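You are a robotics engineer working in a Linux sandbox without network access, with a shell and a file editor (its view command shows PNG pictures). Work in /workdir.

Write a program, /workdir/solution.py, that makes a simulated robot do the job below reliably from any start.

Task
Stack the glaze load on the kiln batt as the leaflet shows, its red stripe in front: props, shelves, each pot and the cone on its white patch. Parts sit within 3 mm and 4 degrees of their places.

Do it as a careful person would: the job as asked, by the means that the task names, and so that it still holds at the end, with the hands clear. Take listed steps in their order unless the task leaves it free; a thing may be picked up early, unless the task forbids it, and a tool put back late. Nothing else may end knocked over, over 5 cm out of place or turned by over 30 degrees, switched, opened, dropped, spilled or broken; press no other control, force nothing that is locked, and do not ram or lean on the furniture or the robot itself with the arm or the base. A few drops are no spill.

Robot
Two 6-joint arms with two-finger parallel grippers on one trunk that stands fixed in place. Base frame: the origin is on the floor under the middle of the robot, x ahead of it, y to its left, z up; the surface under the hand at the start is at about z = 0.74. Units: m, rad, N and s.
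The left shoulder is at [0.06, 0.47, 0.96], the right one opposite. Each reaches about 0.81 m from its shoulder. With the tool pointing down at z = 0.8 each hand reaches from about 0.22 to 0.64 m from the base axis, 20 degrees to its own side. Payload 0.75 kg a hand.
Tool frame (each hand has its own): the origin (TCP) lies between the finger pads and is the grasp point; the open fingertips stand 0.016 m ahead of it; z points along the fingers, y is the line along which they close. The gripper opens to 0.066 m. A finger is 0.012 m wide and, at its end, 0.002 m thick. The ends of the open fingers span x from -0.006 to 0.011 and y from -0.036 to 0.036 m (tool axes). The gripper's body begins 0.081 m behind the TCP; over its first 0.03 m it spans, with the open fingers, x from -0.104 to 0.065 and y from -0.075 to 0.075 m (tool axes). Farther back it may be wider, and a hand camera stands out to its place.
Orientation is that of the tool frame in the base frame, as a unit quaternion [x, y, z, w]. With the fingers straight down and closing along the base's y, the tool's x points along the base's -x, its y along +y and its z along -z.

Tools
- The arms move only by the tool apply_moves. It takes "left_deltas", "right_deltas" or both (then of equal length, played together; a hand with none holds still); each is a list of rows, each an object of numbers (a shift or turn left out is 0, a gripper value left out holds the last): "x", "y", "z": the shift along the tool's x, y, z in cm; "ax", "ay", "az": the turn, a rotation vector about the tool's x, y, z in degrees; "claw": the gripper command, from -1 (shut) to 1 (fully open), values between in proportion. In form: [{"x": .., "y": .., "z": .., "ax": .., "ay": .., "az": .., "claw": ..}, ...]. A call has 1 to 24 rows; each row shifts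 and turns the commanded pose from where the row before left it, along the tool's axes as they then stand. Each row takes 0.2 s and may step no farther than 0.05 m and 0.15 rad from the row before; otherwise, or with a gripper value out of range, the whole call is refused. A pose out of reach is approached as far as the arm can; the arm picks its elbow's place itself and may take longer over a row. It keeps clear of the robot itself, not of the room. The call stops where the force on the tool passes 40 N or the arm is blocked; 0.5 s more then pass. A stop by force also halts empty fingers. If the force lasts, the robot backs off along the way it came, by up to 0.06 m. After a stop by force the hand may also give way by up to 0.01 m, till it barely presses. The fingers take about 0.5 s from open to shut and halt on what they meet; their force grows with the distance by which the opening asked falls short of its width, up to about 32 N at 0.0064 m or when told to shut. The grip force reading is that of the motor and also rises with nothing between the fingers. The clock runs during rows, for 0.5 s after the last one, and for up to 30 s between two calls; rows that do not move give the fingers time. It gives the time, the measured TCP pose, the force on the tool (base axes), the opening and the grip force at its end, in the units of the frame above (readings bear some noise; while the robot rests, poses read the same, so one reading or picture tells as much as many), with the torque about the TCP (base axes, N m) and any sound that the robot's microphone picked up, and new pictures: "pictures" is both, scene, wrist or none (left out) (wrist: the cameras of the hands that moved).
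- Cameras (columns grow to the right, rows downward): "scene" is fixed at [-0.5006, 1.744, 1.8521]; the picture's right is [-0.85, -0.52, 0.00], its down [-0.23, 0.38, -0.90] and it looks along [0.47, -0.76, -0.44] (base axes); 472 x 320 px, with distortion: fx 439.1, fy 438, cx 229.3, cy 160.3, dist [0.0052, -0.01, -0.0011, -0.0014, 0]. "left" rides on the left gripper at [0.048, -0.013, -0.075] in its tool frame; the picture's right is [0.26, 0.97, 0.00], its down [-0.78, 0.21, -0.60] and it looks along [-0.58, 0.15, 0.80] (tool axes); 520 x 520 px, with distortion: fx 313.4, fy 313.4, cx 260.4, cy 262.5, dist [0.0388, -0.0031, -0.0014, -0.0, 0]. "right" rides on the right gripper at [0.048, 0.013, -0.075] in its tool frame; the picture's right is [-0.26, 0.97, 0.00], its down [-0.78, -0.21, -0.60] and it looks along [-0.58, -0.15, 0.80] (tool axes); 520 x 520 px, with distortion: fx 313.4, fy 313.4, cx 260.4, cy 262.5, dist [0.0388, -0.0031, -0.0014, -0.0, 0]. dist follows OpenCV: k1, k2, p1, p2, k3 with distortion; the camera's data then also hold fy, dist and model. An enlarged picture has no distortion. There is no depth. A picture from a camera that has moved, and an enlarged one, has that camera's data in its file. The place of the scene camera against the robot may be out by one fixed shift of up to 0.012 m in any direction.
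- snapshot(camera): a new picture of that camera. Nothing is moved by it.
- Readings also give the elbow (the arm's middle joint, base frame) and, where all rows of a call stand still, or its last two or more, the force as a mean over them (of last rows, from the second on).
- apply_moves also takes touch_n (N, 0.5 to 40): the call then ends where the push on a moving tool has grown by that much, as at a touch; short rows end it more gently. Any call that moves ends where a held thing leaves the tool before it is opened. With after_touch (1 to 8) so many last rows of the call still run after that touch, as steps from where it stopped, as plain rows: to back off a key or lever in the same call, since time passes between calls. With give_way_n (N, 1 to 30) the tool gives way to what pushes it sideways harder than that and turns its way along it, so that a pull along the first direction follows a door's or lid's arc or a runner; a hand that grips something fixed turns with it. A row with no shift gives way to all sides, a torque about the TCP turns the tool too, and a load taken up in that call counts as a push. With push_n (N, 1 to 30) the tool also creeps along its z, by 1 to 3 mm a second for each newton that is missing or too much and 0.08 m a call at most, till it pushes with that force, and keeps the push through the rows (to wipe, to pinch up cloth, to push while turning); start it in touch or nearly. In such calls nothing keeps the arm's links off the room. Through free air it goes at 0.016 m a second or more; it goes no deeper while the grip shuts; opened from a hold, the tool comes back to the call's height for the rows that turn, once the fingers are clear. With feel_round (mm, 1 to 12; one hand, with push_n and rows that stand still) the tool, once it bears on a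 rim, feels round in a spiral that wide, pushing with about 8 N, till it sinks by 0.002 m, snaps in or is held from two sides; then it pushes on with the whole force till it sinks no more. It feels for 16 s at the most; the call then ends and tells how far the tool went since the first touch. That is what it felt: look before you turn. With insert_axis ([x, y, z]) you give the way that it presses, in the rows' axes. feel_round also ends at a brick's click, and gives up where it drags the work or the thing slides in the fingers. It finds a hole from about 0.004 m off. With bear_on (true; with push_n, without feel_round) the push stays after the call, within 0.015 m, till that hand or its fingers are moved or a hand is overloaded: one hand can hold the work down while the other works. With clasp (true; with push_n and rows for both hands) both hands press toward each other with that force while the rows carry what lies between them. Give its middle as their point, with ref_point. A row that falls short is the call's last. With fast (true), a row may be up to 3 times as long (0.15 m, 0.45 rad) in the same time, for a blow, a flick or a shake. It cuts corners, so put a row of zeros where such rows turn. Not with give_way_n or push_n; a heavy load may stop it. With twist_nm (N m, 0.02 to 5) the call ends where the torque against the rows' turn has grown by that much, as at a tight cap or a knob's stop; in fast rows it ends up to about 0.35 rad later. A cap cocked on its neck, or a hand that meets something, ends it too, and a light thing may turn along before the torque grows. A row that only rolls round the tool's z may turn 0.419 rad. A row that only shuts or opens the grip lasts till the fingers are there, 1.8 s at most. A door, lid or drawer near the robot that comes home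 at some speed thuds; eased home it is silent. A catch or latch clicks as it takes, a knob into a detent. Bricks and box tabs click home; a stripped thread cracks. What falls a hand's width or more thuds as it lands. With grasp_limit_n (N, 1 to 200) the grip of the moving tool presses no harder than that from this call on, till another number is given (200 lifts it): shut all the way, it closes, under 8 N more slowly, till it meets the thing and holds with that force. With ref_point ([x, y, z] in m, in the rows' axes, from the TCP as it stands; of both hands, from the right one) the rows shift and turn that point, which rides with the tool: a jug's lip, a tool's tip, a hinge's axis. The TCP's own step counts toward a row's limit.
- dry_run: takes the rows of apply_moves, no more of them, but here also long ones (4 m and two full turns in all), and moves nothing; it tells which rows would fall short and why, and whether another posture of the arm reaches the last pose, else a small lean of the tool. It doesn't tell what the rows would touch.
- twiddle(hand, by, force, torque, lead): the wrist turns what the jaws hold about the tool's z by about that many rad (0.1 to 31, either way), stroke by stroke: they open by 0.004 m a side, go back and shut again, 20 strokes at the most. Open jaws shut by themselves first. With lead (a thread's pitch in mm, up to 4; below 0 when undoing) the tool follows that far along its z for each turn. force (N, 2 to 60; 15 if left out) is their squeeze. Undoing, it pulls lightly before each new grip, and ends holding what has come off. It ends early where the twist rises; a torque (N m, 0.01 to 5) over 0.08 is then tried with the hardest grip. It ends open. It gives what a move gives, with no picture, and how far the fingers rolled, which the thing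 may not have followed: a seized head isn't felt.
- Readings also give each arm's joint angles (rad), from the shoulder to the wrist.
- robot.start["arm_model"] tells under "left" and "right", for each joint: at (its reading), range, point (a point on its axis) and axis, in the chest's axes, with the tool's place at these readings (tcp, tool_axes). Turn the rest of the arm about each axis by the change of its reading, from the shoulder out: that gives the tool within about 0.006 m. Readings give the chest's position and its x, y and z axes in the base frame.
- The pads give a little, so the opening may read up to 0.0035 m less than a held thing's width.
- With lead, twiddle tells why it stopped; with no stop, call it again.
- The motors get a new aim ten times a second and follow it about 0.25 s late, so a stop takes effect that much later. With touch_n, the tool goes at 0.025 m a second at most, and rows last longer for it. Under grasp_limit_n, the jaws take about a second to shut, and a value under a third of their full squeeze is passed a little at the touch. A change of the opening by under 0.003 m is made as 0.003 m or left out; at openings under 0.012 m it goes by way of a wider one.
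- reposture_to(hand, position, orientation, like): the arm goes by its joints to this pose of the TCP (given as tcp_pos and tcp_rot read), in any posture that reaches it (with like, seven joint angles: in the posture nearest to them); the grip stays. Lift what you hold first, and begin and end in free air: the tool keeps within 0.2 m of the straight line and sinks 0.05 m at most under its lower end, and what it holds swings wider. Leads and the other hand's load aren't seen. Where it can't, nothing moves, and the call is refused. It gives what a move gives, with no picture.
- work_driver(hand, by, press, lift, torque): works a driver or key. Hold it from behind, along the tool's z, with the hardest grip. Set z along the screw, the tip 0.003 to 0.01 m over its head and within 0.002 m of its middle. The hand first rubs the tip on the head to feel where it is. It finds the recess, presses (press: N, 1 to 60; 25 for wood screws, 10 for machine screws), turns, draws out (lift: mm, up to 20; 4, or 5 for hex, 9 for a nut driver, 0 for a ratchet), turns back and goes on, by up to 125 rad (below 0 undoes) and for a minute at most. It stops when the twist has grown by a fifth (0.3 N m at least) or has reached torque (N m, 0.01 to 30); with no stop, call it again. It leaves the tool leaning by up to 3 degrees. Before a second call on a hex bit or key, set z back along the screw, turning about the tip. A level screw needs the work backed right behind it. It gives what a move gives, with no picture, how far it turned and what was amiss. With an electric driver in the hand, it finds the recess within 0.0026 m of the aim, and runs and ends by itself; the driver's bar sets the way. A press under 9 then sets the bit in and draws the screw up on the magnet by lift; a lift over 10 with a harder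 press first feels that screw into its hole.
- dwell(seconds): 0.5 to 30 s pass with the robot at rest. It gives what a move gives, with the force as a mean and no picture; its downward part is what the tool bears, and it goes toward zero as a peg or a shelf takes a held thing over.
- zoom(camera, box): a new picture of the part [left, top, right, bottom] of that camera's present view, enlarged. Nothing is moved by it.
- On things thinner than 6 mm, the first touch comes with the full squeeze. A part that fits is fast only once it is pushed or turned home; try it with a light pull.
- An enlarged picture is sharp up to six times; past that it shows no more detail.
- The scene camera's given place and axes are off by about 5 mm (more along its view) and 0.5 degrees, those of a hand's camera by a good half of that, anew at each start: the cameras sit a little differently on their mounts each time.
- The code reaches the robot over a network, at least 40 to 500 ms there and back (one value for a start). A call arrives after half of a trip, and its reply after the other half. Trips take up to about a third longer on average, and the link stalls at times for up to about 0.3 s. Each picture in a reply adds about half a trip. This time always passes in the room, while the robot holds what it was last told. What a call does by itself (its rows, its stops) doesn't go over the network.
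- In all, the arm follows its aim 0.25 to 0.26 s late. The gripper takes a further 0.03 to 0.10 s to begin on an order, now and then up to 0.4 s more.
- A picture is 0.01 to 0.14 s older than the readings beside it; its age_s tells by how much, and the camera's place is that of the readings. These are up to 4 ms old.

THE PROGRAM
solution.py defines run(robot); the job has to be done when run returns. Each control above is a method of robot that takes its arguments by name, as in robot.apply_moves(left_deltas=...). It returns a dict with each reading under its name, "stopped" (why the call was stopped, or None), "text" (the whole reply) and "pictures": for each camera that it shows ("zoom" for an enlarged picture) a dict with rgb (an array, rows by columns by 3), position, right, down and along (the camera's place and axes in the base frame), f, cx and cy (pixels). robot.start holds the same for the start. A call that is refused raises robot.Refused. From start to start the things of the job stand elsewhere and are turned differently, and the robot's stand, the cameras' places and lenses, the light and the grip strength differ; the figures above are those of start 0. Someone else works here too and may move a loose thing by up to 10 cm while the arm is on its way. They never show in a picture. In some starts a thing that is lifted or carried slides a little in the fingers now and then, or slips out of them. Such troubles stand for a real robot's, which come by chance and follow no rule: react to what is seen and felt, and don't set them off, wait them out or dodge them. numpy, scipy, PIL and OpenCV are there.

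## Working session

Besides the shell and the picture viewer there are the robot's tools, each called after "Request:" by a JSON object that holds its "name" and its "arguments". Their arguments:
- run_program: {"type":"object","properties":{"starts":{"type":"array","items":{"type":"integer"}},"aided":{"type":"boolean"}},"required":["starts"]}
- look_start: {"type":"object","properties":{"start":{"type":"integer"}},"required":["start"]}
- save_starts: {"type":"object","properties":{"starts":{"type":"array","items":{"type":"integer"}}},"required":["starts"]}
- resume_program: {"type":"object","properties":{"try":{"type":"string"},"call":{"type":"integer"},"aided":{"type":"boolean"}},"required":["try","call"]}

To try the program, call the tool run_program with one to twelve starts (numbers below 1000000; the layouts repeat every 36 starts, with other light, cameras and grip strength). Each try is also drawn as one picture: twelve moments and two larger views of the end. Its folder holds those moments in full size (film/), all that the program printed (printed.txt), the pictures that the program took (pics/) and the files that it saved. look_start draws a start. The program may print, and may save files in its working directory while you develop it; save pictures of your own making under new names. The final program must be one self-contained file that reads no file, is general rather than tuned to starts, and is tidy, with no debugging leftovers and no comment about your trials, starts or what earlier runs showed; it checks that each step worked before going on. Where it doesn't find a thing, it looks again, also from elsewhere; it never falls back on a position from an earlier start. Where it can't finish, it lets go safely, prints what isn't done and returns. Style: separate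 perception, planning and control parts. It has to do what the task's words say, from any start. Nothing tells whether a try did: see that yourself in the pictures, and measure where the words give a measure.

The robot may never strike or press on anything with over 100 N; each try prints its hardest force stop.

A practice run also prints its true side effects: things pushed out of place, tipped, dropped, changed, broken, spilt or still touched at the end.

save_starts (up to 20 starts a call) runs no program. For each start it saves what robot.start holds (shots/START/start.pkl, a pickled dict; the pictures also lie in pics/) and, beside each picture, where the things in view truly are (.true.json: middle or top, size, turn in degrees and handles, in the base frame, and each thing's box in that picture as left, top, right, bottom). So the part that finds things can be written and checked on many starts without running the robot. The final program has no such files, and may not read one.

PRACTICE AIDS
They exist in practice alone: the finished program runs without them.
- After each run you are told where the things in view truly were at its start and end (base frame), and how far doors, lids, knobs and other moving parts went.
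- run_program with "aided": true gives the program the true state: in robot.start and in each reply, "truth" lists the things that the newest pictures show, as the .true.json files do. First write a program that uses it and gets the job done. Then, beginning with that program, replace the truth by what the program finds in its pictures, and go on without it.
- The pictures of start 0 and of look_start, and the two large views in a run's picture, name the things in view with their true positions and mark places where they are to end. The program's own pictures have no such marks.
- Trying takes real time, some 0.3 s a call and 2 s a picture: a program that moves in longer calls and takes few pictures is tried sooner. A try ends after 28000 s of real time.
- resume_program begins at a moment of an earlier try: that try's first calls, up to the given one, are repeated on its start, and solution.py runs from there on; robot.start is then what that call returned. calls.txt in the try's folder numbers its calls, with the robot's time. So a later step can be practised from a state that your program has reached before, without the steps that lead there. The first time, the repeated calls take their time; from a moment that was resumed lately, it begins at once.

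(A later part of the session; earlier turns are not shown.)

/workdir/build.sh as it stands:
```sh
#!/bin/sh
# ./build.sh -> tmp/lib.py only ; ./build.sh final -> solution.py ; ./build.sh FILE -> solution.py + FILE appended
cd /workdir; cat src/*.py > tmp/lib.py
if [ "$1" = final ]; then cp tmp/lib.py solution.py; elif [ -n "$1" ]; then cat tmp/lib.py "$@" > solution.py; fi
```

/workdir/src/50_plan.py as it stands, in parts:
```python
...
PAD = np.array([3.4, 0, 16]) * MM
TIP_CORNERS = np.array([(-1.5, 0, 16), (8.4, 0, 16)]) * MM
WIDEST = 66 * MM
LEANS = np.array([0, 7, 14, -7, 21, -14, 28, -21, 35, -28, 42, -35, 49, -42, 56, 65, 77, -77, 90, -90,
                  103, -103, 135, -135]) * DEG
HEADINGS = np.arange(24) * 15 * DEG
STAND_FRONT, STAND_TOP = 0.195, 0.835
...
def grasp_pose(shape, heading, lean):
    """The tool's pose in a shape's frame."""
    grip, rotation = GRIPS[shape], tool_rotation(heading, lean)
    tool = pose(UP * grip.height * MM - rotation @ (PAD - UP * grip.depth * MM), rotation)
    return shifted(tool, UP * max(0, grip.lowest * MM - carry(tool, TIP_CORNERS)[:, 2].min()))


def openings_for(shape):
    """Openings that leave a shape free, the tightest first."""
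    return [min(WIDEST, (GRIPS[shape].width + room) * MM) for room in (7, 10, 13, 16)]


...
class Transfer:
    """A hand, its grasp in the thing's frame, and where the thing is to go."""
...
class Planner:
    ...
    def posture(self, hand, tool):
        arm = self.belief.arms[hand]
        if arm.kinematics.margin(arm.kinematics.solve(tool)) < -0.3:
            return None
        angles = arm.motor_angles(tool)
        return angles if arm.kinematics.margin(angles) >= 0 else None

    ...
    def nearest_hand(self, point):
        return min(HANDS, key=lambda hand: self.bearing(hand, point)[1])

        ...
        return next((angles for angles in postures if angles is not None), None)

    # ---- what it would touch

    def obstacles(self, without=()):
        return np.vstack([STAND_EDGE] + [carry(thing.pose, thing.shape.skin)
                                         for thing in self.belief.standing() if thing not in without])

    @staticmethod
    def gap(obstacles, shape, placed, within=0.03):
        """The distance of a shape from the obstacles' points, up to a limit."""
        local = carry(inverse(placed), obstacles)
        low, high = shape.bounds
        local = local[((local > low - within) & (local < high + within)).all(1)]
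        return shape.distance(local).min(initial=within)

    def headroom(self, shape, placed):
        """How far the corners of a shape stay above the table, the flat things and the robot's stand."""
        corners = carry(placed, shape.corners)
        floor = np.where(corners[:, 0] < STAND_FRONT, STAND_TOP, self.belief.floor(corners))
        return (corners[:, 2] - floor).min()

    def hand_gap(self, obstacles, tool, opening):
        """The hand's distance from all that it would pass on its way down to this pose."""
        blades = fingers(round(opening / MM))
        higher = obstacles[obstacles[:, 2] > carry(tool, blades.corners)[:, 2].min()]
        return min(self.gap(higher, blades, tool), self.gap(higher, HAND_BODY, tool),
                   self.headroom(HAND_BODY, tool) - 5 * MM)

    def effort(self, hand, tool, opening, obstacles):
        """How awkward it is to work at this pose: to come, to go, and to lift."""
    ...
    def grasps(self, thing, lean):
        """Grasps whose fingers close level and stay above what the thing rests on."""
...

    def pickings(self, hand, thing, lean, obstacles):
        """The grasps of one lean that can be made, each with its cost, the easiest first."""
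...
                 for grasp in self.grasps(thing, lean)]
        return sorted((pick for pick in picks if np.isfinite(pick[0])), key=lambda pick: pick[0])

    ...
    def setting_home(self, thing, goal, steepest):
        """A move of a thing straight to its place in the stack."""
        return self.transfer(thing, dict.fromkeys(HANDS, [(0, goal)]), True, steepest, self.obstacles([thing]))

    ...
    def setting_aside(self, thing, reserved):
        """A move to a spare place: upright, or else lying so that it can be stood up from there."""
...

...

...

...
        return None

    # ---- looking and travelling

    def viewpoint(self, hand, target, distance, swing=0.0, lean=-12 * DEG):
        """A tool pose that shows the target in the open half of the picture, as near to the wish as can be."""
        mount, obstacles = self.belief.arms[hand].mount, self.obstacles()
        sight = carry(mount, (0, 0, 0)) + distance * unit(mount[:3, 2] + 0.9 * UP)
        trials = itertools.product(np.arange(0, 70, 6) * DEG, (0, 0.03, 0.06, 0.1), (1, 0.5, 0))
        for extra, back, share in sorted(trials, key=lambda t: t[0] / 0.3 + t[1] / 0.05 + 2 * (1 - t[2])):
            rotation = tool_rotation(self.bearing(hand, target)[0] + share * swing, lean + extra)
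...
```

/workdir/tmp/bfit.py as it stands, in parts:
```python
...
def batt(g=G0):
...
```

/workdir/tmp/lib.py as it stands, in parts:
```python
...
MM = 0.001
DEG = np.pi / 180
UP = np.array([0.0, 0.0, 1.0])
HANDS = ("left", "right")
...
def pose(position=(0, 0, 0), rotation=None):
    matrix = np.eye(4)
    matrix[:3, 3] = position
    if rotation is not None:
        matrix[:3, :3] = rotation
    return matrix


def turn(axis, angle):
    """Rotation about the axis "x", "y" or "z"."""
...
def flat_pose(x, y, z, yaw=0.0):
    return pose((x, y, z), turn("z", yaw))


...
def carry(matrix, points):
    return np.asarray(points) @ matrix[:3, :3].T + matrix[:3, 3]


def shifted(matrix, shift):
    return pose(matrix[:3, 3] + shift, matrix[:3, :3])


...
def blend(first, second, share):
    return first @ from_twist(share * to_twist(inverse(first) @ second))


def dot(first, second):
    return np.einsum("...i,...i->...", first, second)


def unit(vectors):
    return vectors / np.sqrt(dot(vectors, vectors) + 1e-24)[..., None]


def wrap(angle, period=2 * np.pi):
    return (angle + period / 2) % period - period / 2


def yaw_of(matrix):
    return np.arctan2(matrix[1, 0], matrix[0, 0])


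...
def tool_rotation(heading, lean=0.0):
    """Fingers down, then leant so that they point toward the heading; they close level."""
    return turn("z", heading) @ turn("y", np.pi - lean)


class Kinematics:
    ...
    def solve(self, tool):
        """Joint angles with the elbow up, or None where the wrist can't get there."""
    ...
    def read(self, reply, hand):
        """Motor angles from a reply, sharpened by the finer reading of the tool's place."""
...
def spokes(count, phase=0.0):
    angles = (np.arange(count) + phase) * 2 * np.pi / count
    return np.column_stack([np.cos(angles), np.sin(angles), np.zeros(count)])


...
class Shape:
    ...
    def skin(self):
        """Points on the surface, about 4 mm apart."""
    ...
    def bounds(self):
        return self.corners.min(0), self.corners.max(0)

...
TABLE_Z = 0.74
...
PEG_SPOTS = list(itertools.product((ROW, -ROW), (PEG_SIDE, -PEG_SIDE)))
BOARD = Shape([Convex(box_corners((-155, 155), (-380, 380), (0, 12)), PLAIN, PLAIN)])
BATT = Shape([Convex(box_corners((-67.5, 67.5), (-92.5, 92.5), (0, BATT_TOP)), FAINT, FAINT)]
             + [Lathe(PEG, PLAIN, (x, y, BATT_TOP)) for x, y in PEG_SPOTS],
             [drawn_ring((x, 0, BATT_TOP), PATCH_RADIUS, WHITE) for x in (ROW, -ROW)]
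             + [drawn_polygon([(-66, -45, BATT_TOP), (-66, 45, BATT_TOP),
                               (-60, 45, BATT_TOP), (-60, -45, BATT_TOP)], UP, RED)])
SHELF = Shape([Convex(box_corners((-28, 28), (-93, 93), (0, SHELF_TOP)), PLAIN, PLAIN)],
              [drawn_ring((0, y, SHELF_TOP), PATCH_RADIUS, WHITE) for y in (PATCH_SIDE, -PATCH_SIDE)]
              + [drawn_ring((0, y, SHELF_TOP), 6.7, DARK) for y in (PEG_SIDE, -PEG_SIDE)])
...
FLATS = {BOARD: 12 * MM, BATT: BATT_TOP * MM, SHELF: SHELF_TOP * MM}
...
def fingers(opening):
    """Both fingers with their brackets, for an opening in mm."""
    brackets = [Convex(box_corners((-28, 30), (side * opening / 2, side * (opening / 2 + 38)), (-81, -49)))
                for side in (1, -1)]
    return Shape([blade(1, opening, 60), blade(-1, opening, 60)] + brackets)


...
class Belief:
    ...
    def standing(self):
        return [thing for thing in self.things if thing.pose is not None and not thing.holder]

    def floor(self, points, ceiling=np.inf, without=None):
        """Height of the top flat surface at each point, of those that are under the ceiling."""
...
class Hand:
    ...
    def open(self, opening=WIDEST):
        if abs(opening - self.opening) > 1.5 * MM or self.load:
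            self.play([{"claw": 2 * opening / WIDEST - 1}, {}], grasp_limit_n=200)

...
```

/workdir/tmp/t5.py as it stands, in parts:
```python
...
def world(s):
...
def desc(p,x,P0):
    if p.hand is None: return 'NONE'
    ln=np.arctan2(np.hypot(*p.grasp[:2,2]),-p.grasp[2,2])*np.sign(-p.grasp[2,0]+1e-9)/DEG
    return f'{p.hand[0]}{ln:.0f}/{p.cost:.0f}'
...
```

```bash
cd /workdir; cat runs/013_start10/dev.txt; echo; cat runs/013_start31/dev.txt
```

```text
[24 73s] adopt 0.00 ware board [581 -52 746] tilt0 yaw-0 err[ 6. -2.  0.] T0 Y0
[24 73s] adopt 0.00 half shelf [543 189 757] tilt0 yaw180 err[ 8.  -1.3  0.2] T0 Y0
[24 73s] adopt 0.00 half shelf [633 188 757] tilt0 yaw180 err[ 7.9 -1.8  0.3] T0 Y0
[24 73s] adopt 0.70 green cup [ 381 -108  762] tilt0 yaw10 err[ 6.5 -1.2 -0.1] T0 Y118
[24 73s] adopt 0.58 pink cup [ 451 -249  774] tilt0 yaw-16 err[ 6.3 -2.  -0.2] T0 Y115
[24 73s] adopt 0.79 blue vase [ 382 -368  775] tilt0 yaw-2 err[ 5.3 -1.8  0.2] T0 Y-4
[24 73s] adopt 0.70 yellow vase [ 397 -432  775] tilt0 yaw4 err[ 5.3 -1.6  0. ] T0 Y179
[24 73s] adopt 0.70 ink pot [ 553 -212  769] tilt0 yaw-10 err[ 5.8 -2.   0. ] T0 Y0
[24 73s] adopt 0.72 cone [ 465 -377  781] tilt0 yaw-2 err[ 4.8 -2.1 -0. ] T0 Y0
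[24 73s] adopt 0.57 lid [ 579 -281  765] tilt0 yaw1 err[ 5.4 -2.5 -0.4] T0 Y119
[24 73s] adopt 0.60 prop [452 214 784] tilt0 yaw-3 err[ 7.7 -1.1 -0.2] T0 Y84
[24 73s] adopt 0.63 prop [462 159 784] tilt0 yaw-1 err[ 7.3 -0.8 -0.3] T0 Y0
[24 73s] adopt 0.67 prop [452  80 784] tilt0 yaw6 err[ 6.8 -1.  -0.2] T0 Y77
[24 73s] adopt 0.53 prop [462 279 784] tilt0 yaw6 err[ 7.4 -1.  -0.1] T0 Y0
[24 73s] left [-0.5 -0.1  0.1  1.1 -2.4 -2.6]
[24 73s] right [ 0.4  0.2  0.1 -1.7 -1.8 -2.3]
[24 73s] peg (-34.0, -74.0) goal [481.4 -51.2] -0.2173269546503509
[24 73s] reach right lean0 batt [511 -51 763] tilt0 yaw-0 err[ 6.4 -1.2 -0.2] T0 Y0
[29 92s]   at grasp [-1.1 -0.8 -0.5] share 0.77 open 28.1
[30 93s]   shut 11.6 33.0
[31 95s]   pulled [ 6.  -3.3 -0.4] 0.0116 [8.8, 6.7, -3.1] [([0.499, -0.054, 0.763], -91.0, 0)]
[32 96s]   pulled [ 7.9 -5.7 -0.4] 0.0116 [9.1, 6.4, -3.1] [([0.488, -0.057, 0.763], -93.0, 0)]
[38 106s] batt True batt [495 -59 763] tilt0 yaw-3 err[ 6.9 -1.6 -0.2] T0 Y-3
[38 106s] peg (-34.0, -74.0) goal [494.9 -58.6] 6.556949135007396
[38 106s] reach right lean0 batt [495 -59 763] tilt0 yaw-3 err[ 6.9 -1.6 -0.2] T0 Y-3
[43 114s]   at grasp [-0.3 -1.4 -0.8] share 0.77 open 27.5
[44 116s]   shut 11.6 33.1
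[45 117s]   pulled [-2.6  1.1 -0.7] 0.0116 [-7.2, -4.5, 1.3] [([0.491, -0.058, 0.763], -92.0, 0)]
[46 118s]   pulled [-3.6  0.2 -0.6] 0.0116 [-7.2, -4.7, 0.5] [([0.493, -0.059, 0.763], -89.0, 0)]
[52 128s] batt True batt [500 -61 763] tilt0 yaw1 err[ 5.9 -1.7 -0.3] T0 Y1
[52 128s] peg (-34.0, -74.0) goal [499.9 -60.8] -9.45869534469489
[52 128s] reach right lean0 batt [500 -61 763] tilt0 yaw1 err[ 5.9 -1.7 -0.3] T0 Y1
[58 138s]   at grasp [-0.1 -0.2 -0.5] share 0.75 open 27.5
[59 139s]   shut 11.6 32.7
[60 140s]   pulled [ 2.9 -2.4 -0.2] 0.0116 [5.8, 4.1, 0.4] [([0.492, -0.059, 0.763], -90.0, 0)]
[61 142s]   pulled [ 5.8 -5.1 -0.1] 0.0116 [7.5, 3.5, -0.6] [([0.49, -0.059, 0.763], -92.0, 0)]
[67 152s] batt True batt [497 -60 763] tilt0 yaw-2 err[ 6.6 -1.2 -0. ] T0 Y-2
[67 152s] peg (34.0, -74.0) goal [436.5 -60.3] -1.9160950436642705
[67 152s] reach right lean0 batt [497 -60 763] tilt0 yaw-2 err[ 6.6 -1.2 -0. ] T0 Y-2
[73 160s]   at grasp [ 0.4  0.  -0.6] share 0.71 open 27.5
[74 162s]   shut 11.6 32.8
[75 163s]   pulled [ 5.  -8.8 -0.8] 0.0116 [10.7, 4.7, -2.5] [([0.473, -0.064, 0.763], -98.0, 0)]
[76 165s]   pulled [  5.4 -11.2  -0.9] 0.0116 [9.2, 4.7, -2.4] [([0.453, -0.065, 0.763], -105.0, 0)]
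[82 175s] batt True batt [460 -66 763] tilt0 yaw-15 err[ 6.7 -0.9 -0.2] T0 Y-15
[82 175s] peg (-34.0, 74.0) goal [399.7 -66. ] -14.855885258403164
[82 175s] reach left lean7 batt [460 -66 763] tilt0 yaw-15 err[ 6.7 -0.9 -0.2] T0 Y-15
[89 192s]   at grasp [ 0.9 -0.7  0.4] share 0.82 open 28.1
[90 193s]   shut 11.6 32.3
[91 195s]   pulled [8.6 6.  0. ] 0.0116 [8.0, -8.1, -2.9] [([0.44, -0.058, 0.763], -99.0, 0)]
[92 197s]   pulled [10.6  7.1  0.2] 0.0116 [7.9, -6.2, -1.9] [([0.423, -0.053, 0.763], -91.0, 0)]
[98 208s] batt True batt [430 -54 762] tilt0 yaw-1 err[ 6.1 -0.8 -0.6] T0 Y-1
[98 208s] peg (-34.0, 74.0) goal [370.1 -53.8] -0.8430269299082404
[98 208s] reach left lean0 batt [430 -54 762] tilt0 yaw-1 err[ 6.1 -0.8 -0.6] T0 Y-1
[103 216s]   at grasp [-0.5  1.  -0.6] share 0.73 open 27.5
[104 218s]   shut 11.6 33.4
[105 219s]   pulled [ 8.3  4.1 -1.2] 0.0116 [8.0, -9.0, -3.9] [([0.408, -0.048, 0.762], -87.0, 1)]
[106 221s]   pulled [ 6.2  4.  -3.7] 0.0116 [6.9, -7.0, -4.8] [([0.382, -0.045, 0.761], -82.0, 3)]
[112 232s] batt True batt [387 -46 759] tilt6 yaw8 err[ 6.4 -0.6 -0.4] T6 Y8
[112 232s] cpu 18.648256906

[23 65s] adopt 0.00 ware board [623 148 746] tilt0 yaw0 err[-2. -2.  0.] T0 Y0
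[23 65s] adopt 0.00 half shelf [584 387 757] tilt0 yaw-0 err[-1.1 -2.7 -0.2] T0 Y0
[23 65s] adopt 0.00 half shelf [674 386 757] tilt0 yaw180 err[-0.9 -3.6 -0.1] T0 Y0
[23 65s] adopt 0.69 green cup [411  77 762] tilt0 yaw-2 err[-1.8 -2.   0. ] T0 Y-120
[23 65s] adopt 0.57 pink cup [486 -17 774] tilt0 yaw-3 err[-2.  -2.4  0.1] T0 Y165
[23 65s] adopt 0.60 blue vase [ 597 -265  775] tilt0 yaw1 err[-3.8 -3.2  0.2] T0 Y154
[23 65s] adopt 0.63 yellow vase [ 621 -190  787] tilt0 yaw14 err[-3.5 -3.5 -0.1] T0 Y-118
[23 65s] adopt 0.69 ink pot [595 -13 769] tilt0 yaw-2 err[-1.9 -3.  -0. ] T0 Y0
[23 65s] adopt 0.77 cone [ 507 -178  781] tilt0 yaw1 err[-3.2 -3.2 -0.1] T0 Y0
[23 65s] adopt 0.56 lid [593 -99 765] tilt0 yaw-2 err[-2.4 -3.7 -0.4] T0 Y0
[23 65s] adopt 0.64 prop [505 417 784] tilt0 yaw6 err[-0.2 57.4 -0.2] T0 Y0
[23 65s] adopt 0.57 prop [496 565 772] tilt0 yaw1 err[ 0.6 -2.8 -0.2] T0 Y-113
[23 65s] adopt 0.67 prop [505 357 784] tilt0 yaw1 err[-0.3 -2.7 -0.3] T0 Y0
[23 65s] adopt 0.61 prop [492 293 784] tilt0 yaw-5 err[-0.7 -2.8 -0.2] T0 Y-146
[23 65s] left [-0.6  0.1 -0.2  1.   0.3  2.8]
[23 65s] right [ 0.4  0.2 -0.1 -2.1  1.2  2.8]
[23 65s] peg (-34.0, 74.0) goal [523.8 146.9] -0.36484470162742805
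[23 65s] reach left lean0 batt [554 147 763] tilt0 yaw-0 err[-1.2 -3.  -0.2] T0 Y0
[29 90s]   at grasp [-0.1 -0.4 -0.8] share 0.81 open 28.1
[30 92s]   shut 11.7 20.7
[31 93s]   pulled [ 3.4  3.2 -0.6] 0.0117 [8.7, -3.1, -3.3] [([0.546, 0.154, 0.763], -88.0, 0)]
[32 94s]   pulled [ 4.6  4.  -0.6] 0.0117 [8.6, -2.5, -3.3] [([0.537, 0.156, 0.763], -85.0, 0)]
[38 105s] batt True batt [535 153 762] tilt0 yaw4 err[-1.5 -2.7 -0.7] T0 Y5
[38 105s] peg (-34.0, 74.0) goal [535.5 153.3] 14.328045266329847
[38 105s] reach left lean0 batt [535 153 762] tilt0 yaw4 err[-1.5 -2.7 -0.7] T0 Y5
[43 113s]   at grasp [-0.4  0.3  0.2] share 0.76 open 27.6
[44 114s]   shut 11.7 21.1
[45 115s]   pulled [ 0.9  3.2 -0.1] 0.0117 [7.5, -2.8, -3.3] [([0.534, 0.156, 0.763], -84.0, 0)]
[46 116s]   pulled [1.5 5.1 0.4] 0.0117 [7.7, -2.3, -3.0] [([0.532, 0.155, 0.763], -82.0, 0)]
[52 127s] batt True batt [530 152 762] tilt0 yaw8 err[-1.7 -2.9 -0.5] T0 Y8
[52 127s] peg (34.0, 74.0) goal [530.3 152. ] -2.3422707605848108
[52 127s] reach left lean0 batt [530 152 762] tilt0 yaw8 err[-1.7 -2.9 -0.5] T0 Y8
[54 131s] SETBACK the batt isn't where it was
[54 131s] Traceback (most recent call last):
  File "solution.py", line 1910, in run
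    S.reach_for(h,batt,g); h.shut(40); p0=batt.pose
    ~~~~~~~~~~~^^^^^^^^^^
  File "solution.py", line 1860, in f
    r=o(s,*a,**k)
  File "solution.py", line 1698, in reach_for
    raise Setback(f"the {thing.name} isn't where it was")
<run_path>.Setback: the batt isn't where it was

[54 131s] cpu 15.83478635
```

```bash
cd /workdir
cat > src/55_haul.py <<'E'


@dataclass
class Stroke:
    """One pull on a peg of the batt: the peg in the batt's frame, and the batt's x, y and yaw along the way."""
    peg: np.ndarray
    states: np.ndarray


class Haulage:
    """Plans how the batt is drawn from the ware board to where both arms reach it, its stripe to the robot.

    It is too heavy to lift by a peg, and a gripped peg turns in the fingers. So the batt follows each
    pull like a trailer, and a beam search strings such strokes together.
    """

    SWING = 0.22  # The batt turns by one radian for so much pull across the line from its middle to the peg.
    HALF = BATT.bounds[1][:2]
    PEGS = np.array(PEG_SPOTS) * MM
    PULLS = np.vstack([spokes(16)[:, :2] * length for length in (0.014, 0.03, 0.055, 0.085)])
    MARGIN = 11 * MM

    def __init__(self, belief, board, batt):
        self.belief, self.board, self.batt = belief, board, batt
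        self.edge = carry(board.pose, BOARD.corners)[:, 0].min()
        self.site = np.array([min(0.305, self.edge - self.HALF[0] - 0.015), 0.0, 0.0])

    @property
    def state(self):
        return np.array([*self.batt.pose[:2, 3], yaw_of(self.batt.pose)])

    def depth(self, states):
        """Half the batt's extent along x."""
        return np.abs(np.cos(states[..., 2])) * self.HALF[0] + np.abs(np.sin(states[..., 2])) * self.HALF[1]

    def arrived(self, states, slack=1.0):
        misses = np.abs(np.stack([*np.moveaxis(states - self.site, -1, 0)[:2], wrap(states[..., 2])], -1))
        return (misses < slack * np.array([0.016, 0.022, 2.5 * DEG])).all(-1) \
            & (states[..., 0] + self.depth(states) < self.edge - 3 * MM / slack)

    def resting(self, state):
        """The batt's pose at a state: on the board, on the table, or tilted from one to the other."""
        x, y, yaw = state
        depth = self.depth(state)
        if x > self.edge or x + depth < self.edge:
            return flat_pose(x, y, TABLE_Z + FLATS[BOARD] * (x > self.edge), yaw)
        slope = FLATS[BOARD] / (self.edge - x + depth)
        return pose((x, y, TABLE_Z + slope * depth), turn("y", -slope) @ turn("z", yaw))

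    @staticmethod
    def turned(points, yaws):
        c, s = np.cos(yaws), np.sin(yaws)
        return np.stack([c * points[..., 0] - s * points[..., 1], s * points[..., 0] + c * points[..., 1]], -1)

    def pull(self, states, pegs, pulls, steps=4):
        """The states that the batt passes, in a new first axis, and where the pegs start and end."""
        yaws, track = states[:, 2], []
        start = states[:, :2] + self.turned(pegs, yaws)
        for step in range(1, steps + 1):
            yaws = yaws + dot(unit(self.turned(pegs, yaws + np.pi / 2)), pulls) / (steps * self.SWING)
            track.append(np.column_stack([start + pulls * step / steps - self.turned(pegs, yaws), yaws]))
        return np.array(track), np.array([start, start + pulls])

    def touches(self, track, thing):
        """For each stroke of a track: does the batt come too near to the thing?"""
        points = carry(thing.pose, thing.shape.skin)[:, :2]
        points = points[np.unique((points / 0.012).round(), axis=0, return_index=True)[1]]
        points = points[np.linalg.norm(points[:, None] - track[-1, ::37, :2], axis=2).min(1) < 0.2]
        local = self.turned(points[:, None, None] - track[1::2, :, :2], -track[1::2, :, 2])
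        return (np.abs(local) < self.HALF + self.MARGIN).all(-1).any((0, 1))

    def allowed(self, states, track):
        """The batt keeps off the stand, turns while it is on the board, and never climbs back."""
        xs, depths = track[..., 0], self.depth(track)
        was_down = states[:, 0] + self.depth(states) < self.edge
        skew = np.abs(wrap(track[..., 2]))
        return ((xs - depths > np.minimum(STAND_FRONT + 0.008, states[:, 0] - self.depth(states)))
                & ((xs > self.edge + 0.008) | (skew < np.maximum(28 * DEG, np.abs(wrap(states[:, 2])))))
                & ((states[:, 0] > self.edge) | (xs < states[:, 0] + 0.005) | was_down)
                & (~was_down | (xs + depths < self.edge))).all(0)

    def plan(self, beam=40):
        """Strokes that bring the batt to the site, and the things that have to make way; None if there are none."""
        things = [thing for thing in self.belief.standing() if thing.shape not in (BOARD, BATT)]
        trouble = np.array([8.0 if thing.shape is SHELF else 2.5 for thing in things])
        shoulders = np.array([arm.kinematics.shoulder[:2] for arm in self.belief.arms.values()])
        states, costs, hit, stories = self.state[None], np.zeros(1), np.zeros((1, len(things)), bool), [[]]
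        best_cost, best = np.inf, None
        for _ in range(20):
            parent, peg, pull = (index.ravel() for index in np.indices((len(states), 4, len(self.PULLS))))
            track, ends = self.pull(states[parent], self.PEGS[peg], self.PULLS[pull])
            reach = np.linalg.norm(ends[:, None] - shoulders[:, None], axis=3).max(0).min(0)
            cost = costs[parent] + 1 + np.linalg.norm(self.PULLS[pull], axis=1) / 0.2 + ((reach - 0.57).clip(0) / 0.05) ** 2
            cost[(reach > 0.675) | ~self.allowed(states[parent], track)] = np.inf
            done = self.arrived(track[-1], 0.6)
            ahead = ~done * (1 + np.hypot(np.linalg.norm(track[-1, :, :2] - self.site[:2], axis=1) / 0.05,
                                          wrap(track[-1, :, 2]) / 0.17))
            rows = np.argsort(cost + ahead + hit[parent] @ trouble)[:25 * beam]
            rows = rows[np.isfinite(cost[rows])]
            if not len(rows):
                break
            hits = hit[parent[rows]] | np.array([self.touches(track[:, rows], thing) for thing in things], bool).T
            order = np.argsort(cost[rows] + ahead[rows] + hits @ trouble)
            cells = (track[-1, rows[order]] / (0.012, 0.012, 4 * DEG)).round()
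            order = order[np.sort(np.unique(cells, axis=0, return_index=True)[1])[:beam]]
            rows, hit = rows[order], hits[order]
            states, costs = track[-1, rows], cost[rows]
            stories = [stories[parent[row]] + [Stroke(self.PEGS[peg[row]], track[:, row])] for row in rows]
            totals = costs + hit @ trouble
            for index in np.flatnonzero(done[rows]):
                if totals[index] < best_cost:
                    best_cost, best = totals[index], (stories[index], list(itertools.compress(things, hit[index])))
            if totals.min() + 1 >= best_cost:
                break
        return best

    def swept(self, strokes):
        """Points of the ground that the batt covers on its way and at the site."""
        states = [self.site] + [state for stroke in strokes for state in stroke.states]
        return np.vstack([carry(self.resting(state), BATT.skin[::6]) for state in states])

    def tools(self, stroke, grasp):
        """The tool's poses along a stroke; it stays as upright as it starts."""
        start, point = self.batt.pose @ grasp, carry(grasp, PAD)
        rotations = [turn("z", state[2] - self.state[2]) @ start[:3, :3] for state in stroke.states]
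        return [pose(carry(self.resting(state), point) - rotation @ PAD, rotation)
                for state, rotation in zip(stroke.states, rotations)]

    def hold(self, planner, stroke):
        """The hand and the grasp on the peg that suit a stroke."""
        best, obstacles, opening = Transfer(), planner.obstacles([self.batt]), openings_for(BATT)[-1]
        for lean, hand, heading in itertools.product(LEANS[np.abs(LEANS) < 40 * DEG], HANDS, HEADINGS):
            grasp = pose((*stroke.peg, 0)) @ grasp_pose(BATT, heading, lean)
            cost = (lean / (18 * DEG)) ** 2 + planner.shyness(self.batt, grasp)
            for tool in [self.batt.pose @ grasp, *self.tools(stroke, grasp)[1::2]] if cost < best.cost else []:
                cost += planner.effort(hand, tool, opening, obstacles) if cost < best.cost else 0
            if cost < best.cost:
                best = Transfer(hand, grasp, self.resting(stroke.states[-1]), cost)
        return best
E
python3 - <<'E'
p='/workdir/src/50_plan.py'; s=open(p).read()
s=s.replace('''    def pickings(self, hand, thing, lean, obstacles):
        """The grasps of one lean that can be made, each with its cost, the easiest first."""
        base = (lean / (18 * DEG)) ** 2
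        picks = [(base + self.effort(hand, thing.pose @ grasp, openings_for(thing.shape)[0], obstacles)
                  + sum(4 * np.exp(-4 * ((thing.pose @ grasp - tool) ** 2).sum()) for tool in thing.mishaps), grasp)
                 for grasp in self.grasps(thing, lean)]''','''    @staticmethod
    def shyness(thing, grasp):
        """The extra cost of a grasp that is like one that has failed."""
        return sum(4 * np.exp(-4 * ((thing.pose @ grasp - tool) ** 2).sum()) for tool in thing.mishaps)

    def pickings(self, hand, thing, lean, obstacles):
        """The grasps of one lean that can be made, each with its cost, the easiest first."""
        picks = [((lean / (18 * DEG)) ** 2 + self.shyness(thing, grasp)
                  + self.effort(hand, thing.pose @ grasp, openings_for(thing.shape)[0], obstacles), grasp)
                 for grasp in self.grasps(thing, lean)]''')
s=s.replace('''    # ---- looking and travelling''','''    def hooking(self, shelf):
        """A hand and its tool poses that draw a far shelf nearer, the open fingers behind it; or None."""
        hand = self.nearest_hand(shelf.pose[:3, 3])
        bearing, distance = self.bearing(hand, shelf.pose[:3, 3])
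        across = yaw_of(shelf.pose) + np.pi * (abs(wrap(yaw_of(shelf.pose) - bearing)) > np.pi / 2)
        frame, obstacles = flat_pose(*shelf.pose[:3, 3], across), self.obstacles([shelf])

        def tool(ahead, lean):
            rotation = tool_rotation(0, lean)
            return frame @ pose((ahead, 0, 2.5 * MM) - rotation @ TIP_CORNERS[1], rotation)

        for lean, length in itertools.product(np.arange(7, 50, 3) * DEG, (1.0, 0.6, 0.35)):
            behind = SHELF.bounds[1][0] + 6 * MM + 8 * MM * np.tan(lean + 12 * DEG)
            pull = length * np.clip(distance - 0.52, 0.04, 0.16)
            tools = [tool(behind - share * (pull + 8 * MM), max(lean - share * pull * 2.8, 7 * DEG))
                     for share in np.linspace(0, 1, 6)]
            end = frame @ flat_pose(-pull, 0, 0)
            level = np.ptp(self.belief.floor(carry(end, SHELF.corners), without=shelf)) < 2 * MM
            clear = all(self.gap(obstacles[obstacles[:, 2] > frame[2, 3] + 2 * MM], SHELF, blend(frame, end, share)) > 5 * MM
                        for share in (0.3, 0.6, 1.0))
            postures = [self.posture(hand, place) for place in (shifted(tools[0], UP * 0.03), *tools)]
            if level and clear and all(angles is not None for angles in postures) \\
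                    and all(self.hand_gap(obstacles, place, WIDEST) > 2 * MM for place in tools):
                return hand, tools, end
        return None

    # ---- looking and travelling''')
open(p,'w').write(s)
E
./build.sh; cd tmp; cat > t6.py <<'E'
from t5 import *
rng=np.random.default_rng(0)
for s in [int(a) for a in sys.argv[1:]] or range(36):
    S,th,B,P=world(s); t0=time.time(); board,batt=th[:2]
    if board.pose is None: continue
    H=Haulage(B,board,batt); o=[]
    for k in range(25):
        if H.arrived(H.state): break
        r=H.plan()
        if r is None: o.append('NOPLAN'); break
        st,things=r
        if things:
            x=things[0]; p=P.setting_aside(x,H.swept(st)); o.append(x.name.split()[-1]+':'+desc(p,x,0))
            if not p.hand: break
            x.pose=p.goal; continue
        p=H.hold(P,st[0]); o.append(desc(p,0,0))
        if not p.hand: break
        a=st[0]; e=a.states[-1]; D=e[:2]+H.turned(a.peg,e[2])-H.state[:2]-H.turned(a.peg,H.state[2])
        H.SWING=rng.uniform(.18,.28); tr,_=H.pull(H.state[None],a.peg[None],(D+rng.normal(0,.002,2))[None]); H.SWING=.22
        batt.pose=H.resting(tr[-1,0])
    sh=[]
    for x in th[11:]+th[4:6]: x.pose=None
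    for x in sorted(th[2:4],key=lambda t:t.pose[0,3]):
        for k in range(4):
            p=P.setting_home(x,flat_pose(.33,0,.81),15*DEG)
            if p.hand: break
            r=P.hooking(x); sh.append('hook%.0f'%(np.arccos(-r[1][0][2,2])/DEG) if r else 'NOHOOK')
            if not r: break
            x.pose=r[2]
        sh.append(desc(p,0,0)); x.pose=None
    print(s,round(time.time()-t0),' '.join(o),'|',*sh,flush=True)
E
timeout 570 python3 t6.py 0 1 2 3 6 7 9 10 13 16 17 19 23 24 25 30 32 33
```

```text
0 1 l0/0 l0/0 l0/0 r-14/1 | l0/0 hook16 l0/0
1 2 l0/0 l0/0 l0/0 l0/0 r-7/0 r-14/1 | l0/0 hook22 l0/0
2 1 NOPLAN | l7/1 NOHOOK NONE
3 0 NOPLAN | l0/0 hook28 l0/0
6 2 l0/0 l0/0 r7/0 r0/0 r0/0 r-14/1 l-14/1 | l0/0 l7/0
7 2 cup:r0/1 l0/0 l0/0 l-14/1 l-14/1 | l0/0 l0/0
9 1 NOPLAN | l0/0 hook22 l0/0
10 1 NOPLAN | l0/0 hook25 l0/0
13 1 NOPLAN | l0/0 hook28 l0/0
16 2 cup:r-77/25 r7/0 r0/0 l0/0 r0/0 r0/0 | l0/0 l0/0
17 1 cup:r0/1 r0/0 l0/0 l0/0 l-14/1 | l0/0 l7/0
19 2 l0/0 r7/0 r-7/0 r0/0 l-14/1 | l0/0 l0/0
23 2 cup:l0/1 l0/0 r0/0 l0/0 r-21/1 | l0/0 l14/2
24 3 l0/0 l-14/1 l0/0 r-21/2 r-21/2 l0/0 l0/0 | l0/0 l0/0
25 2 r7/0 l0/0 l-7/0 l0/0 r0/0 l0/0 | l0/0 l14/2
30 1 r0/0 l0/0 r0/0 r0/0 | l0/0 l7/0
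32 1 cup:l0/2 l0/0 r0/0 r0/0 l0/0 | l0/0 hook19 l0/0
33 3 l0/0 r7/0 l-14/1 r0/0 r0/0 r-21/1 l-21/1 | l0/0 l0/0
```

```bash
cd /workdir; python3 - <<'E'
p='/workdir/src/55_haul.py'; s=open(p).read()
s=s.replace("for _ in range(20):\n            parent","for depth in range(20):\n            parent")
s=s.replace('''            ahead = ~done * (1 + np.hypot(np.linalg.norm(track[-1, :, :2] - self.site[:2], axis=1) / 0.05,
                                          wrap(track[-1, :, 2]) / 0.17))''','''            way = np.hypot(np.linalg.norm(track[-1, :, :2] - self.site[:2], axis=1) / 0.05, wrap(track[-1, :, 2]) / 0.17)
            ahead = ~done * (1 + way) * 1.15 ** depth''')
open(p,'w').write(s)
E
./build.sh; cd tmp; timeout 570 python3 t6.py 2 3 4 8 9 10 11 12 13 14 20 22 24 27 29 31 34 35; cat > x.py <<'E'
from t5 import *
S,th,B,P=world(2); x=max(th[2:4],key=lambda t:t.pose[0,3])
for t in th[2:]:
    if t is not x: t.pose=None
print(x.pose[:3,3],yaw_of(x.pose)/DEG,P.bearing('left',x.pose[:3,3]))
frame=flat_pose(*x.pose[:3,3],wrap(yaw_of(x.pose),np.pi))
for lean in np.arange(28,55,3)*DEG:
    R=tool_rotation(0,lean); T=frame@pose((.034+.008*np.tan(lean+.2),0,.0025)-R@TIP_CORNERS[1],R); k=B.arms['left'].kinematics
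    print(lean/DEG,k.solve(T),P.hand_gap(P.obstacles([x]),T,WIDEST),np.linalg.norm(T[:3,3]-.2*T[:3,2]-k.shoulder),k.upper+k.fore,k.crank)
E
python3 x.py
```

```text
2 2 cup:r0/1 r0/0 r0/0 r7/0 l0/0 r0/0 | l7/1 NOHOOK NONE
3 1 cup:r0/1 l0/0 r14/1 r0/0 l0/0 l0/0 l0/0 | l0/0 hook28 l0/0
4 1 r0/0 l0/0 r0/0 l-14/1 l0/0 | l0/0 hook25 l0/0
8 3 cup:l65/22 cup:r14/2 l0/0 r7/0 r-7/0 l0/0 | l0/0 l7/1
9 2 cup:l0/2 cup:r0/1 l0/0 l0/0 l0/0 l0/0 | l0/0 hook22 l0/0
10 2 cup:r0/1 r0/0 r7/0 l-7/0 r0/0 r0/0 | l0/0 hook25 l0/0
11 2 l0/0 l0/0 l0/0 r-14/2 | l0/0 l0/0
12 2 cup:l0/1 r0/0 l0/0 l-7/0 r-14/1 | l0/0 hook25 l0/0
13 2 cup:r0/1 cup:l0/1 l0/0 l14/1 l0/0 l0/0 l0/0 r0/0 | l0/0 hook28 l0/0
14 2 cup:l0/2 r0/0 l0/0 r-14/1 l-7/0 l0/0 l0/0 | l0/0 l0/0
20 1 cup:r0/2 l0/0 l0/0 l0/0 | l0/0 l0/0
22 2 cup:l0/1 r0/0 r7/0 l0/0 r0/0 | l0/0 hook25 l0/0
24 2 l0/0 l0/0 l7/0 r0/0 l0/0 l-21/1 | l0/0 l0/0
27 2 l0/0 l0/0 l0/0 l0/0 l0/0 l-7/0 l0/0 | l0/0 hook28 l0/0
29 2 cup:r0/1 l0/0 l0/0 r-14/1 l0/0 | l0/0 l0/0
31 1 cup:l0/1 l0/0 l7/0 l0/0 l0/0 l0/0 | l0/0 hook22 l0/0
34 2 cup:r-7/2 r0/0 l7/0 l-7/0 r0/0 r0/0 | l0/0 hook25 l0/0
35 0 r0/0 l0/0 r0/0 | l0/0 l0/0
[0.71 0.19 0.75] -21.0 (np.float64(-0.40496616890916515), np.float64(0.7061134752998274))
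28.0 None 0.03 0.6528438546070939 0.6058959946933197 0.19595720103289344
31.0 None 0.03 0.6436385285525686 0.6058959946933197 0.19595720103289344
34.0 None 0.029916412288773956 0.6348554023209848 0.6058959946933197 0.19595720103289344
37.0 None 0.02471267635140773 0.6265539788742929 0.6058959946933197 0.19595720103289344
40.0 None 0.019434352359692268 0.6187990944913326 0.6058959946933197 0.19595720103289344
43.0 None 0.014095907832797131 0.6116626819028586 0.6058959946933197 0.19595720103289344
46.0 [-0.41  1.42  0.27  0.05  0.65 -0.07] 0.008711975076099557 0.6052266435274019 0.6058959946933197 0.19595720103289344
49.0 [-0.41  1.33  0.48  0.07  0.48 -0.1 ] 0.0032973110750532707 0.5995876683026403 0.6058959946933197 0.19595720103289344
52.0 [-0.41  1.3   0.57  0.1   0.36 -0.12] -0.002133242952683574 0.5948655819965153 0.6058959946933197 0.19595720103289344
```

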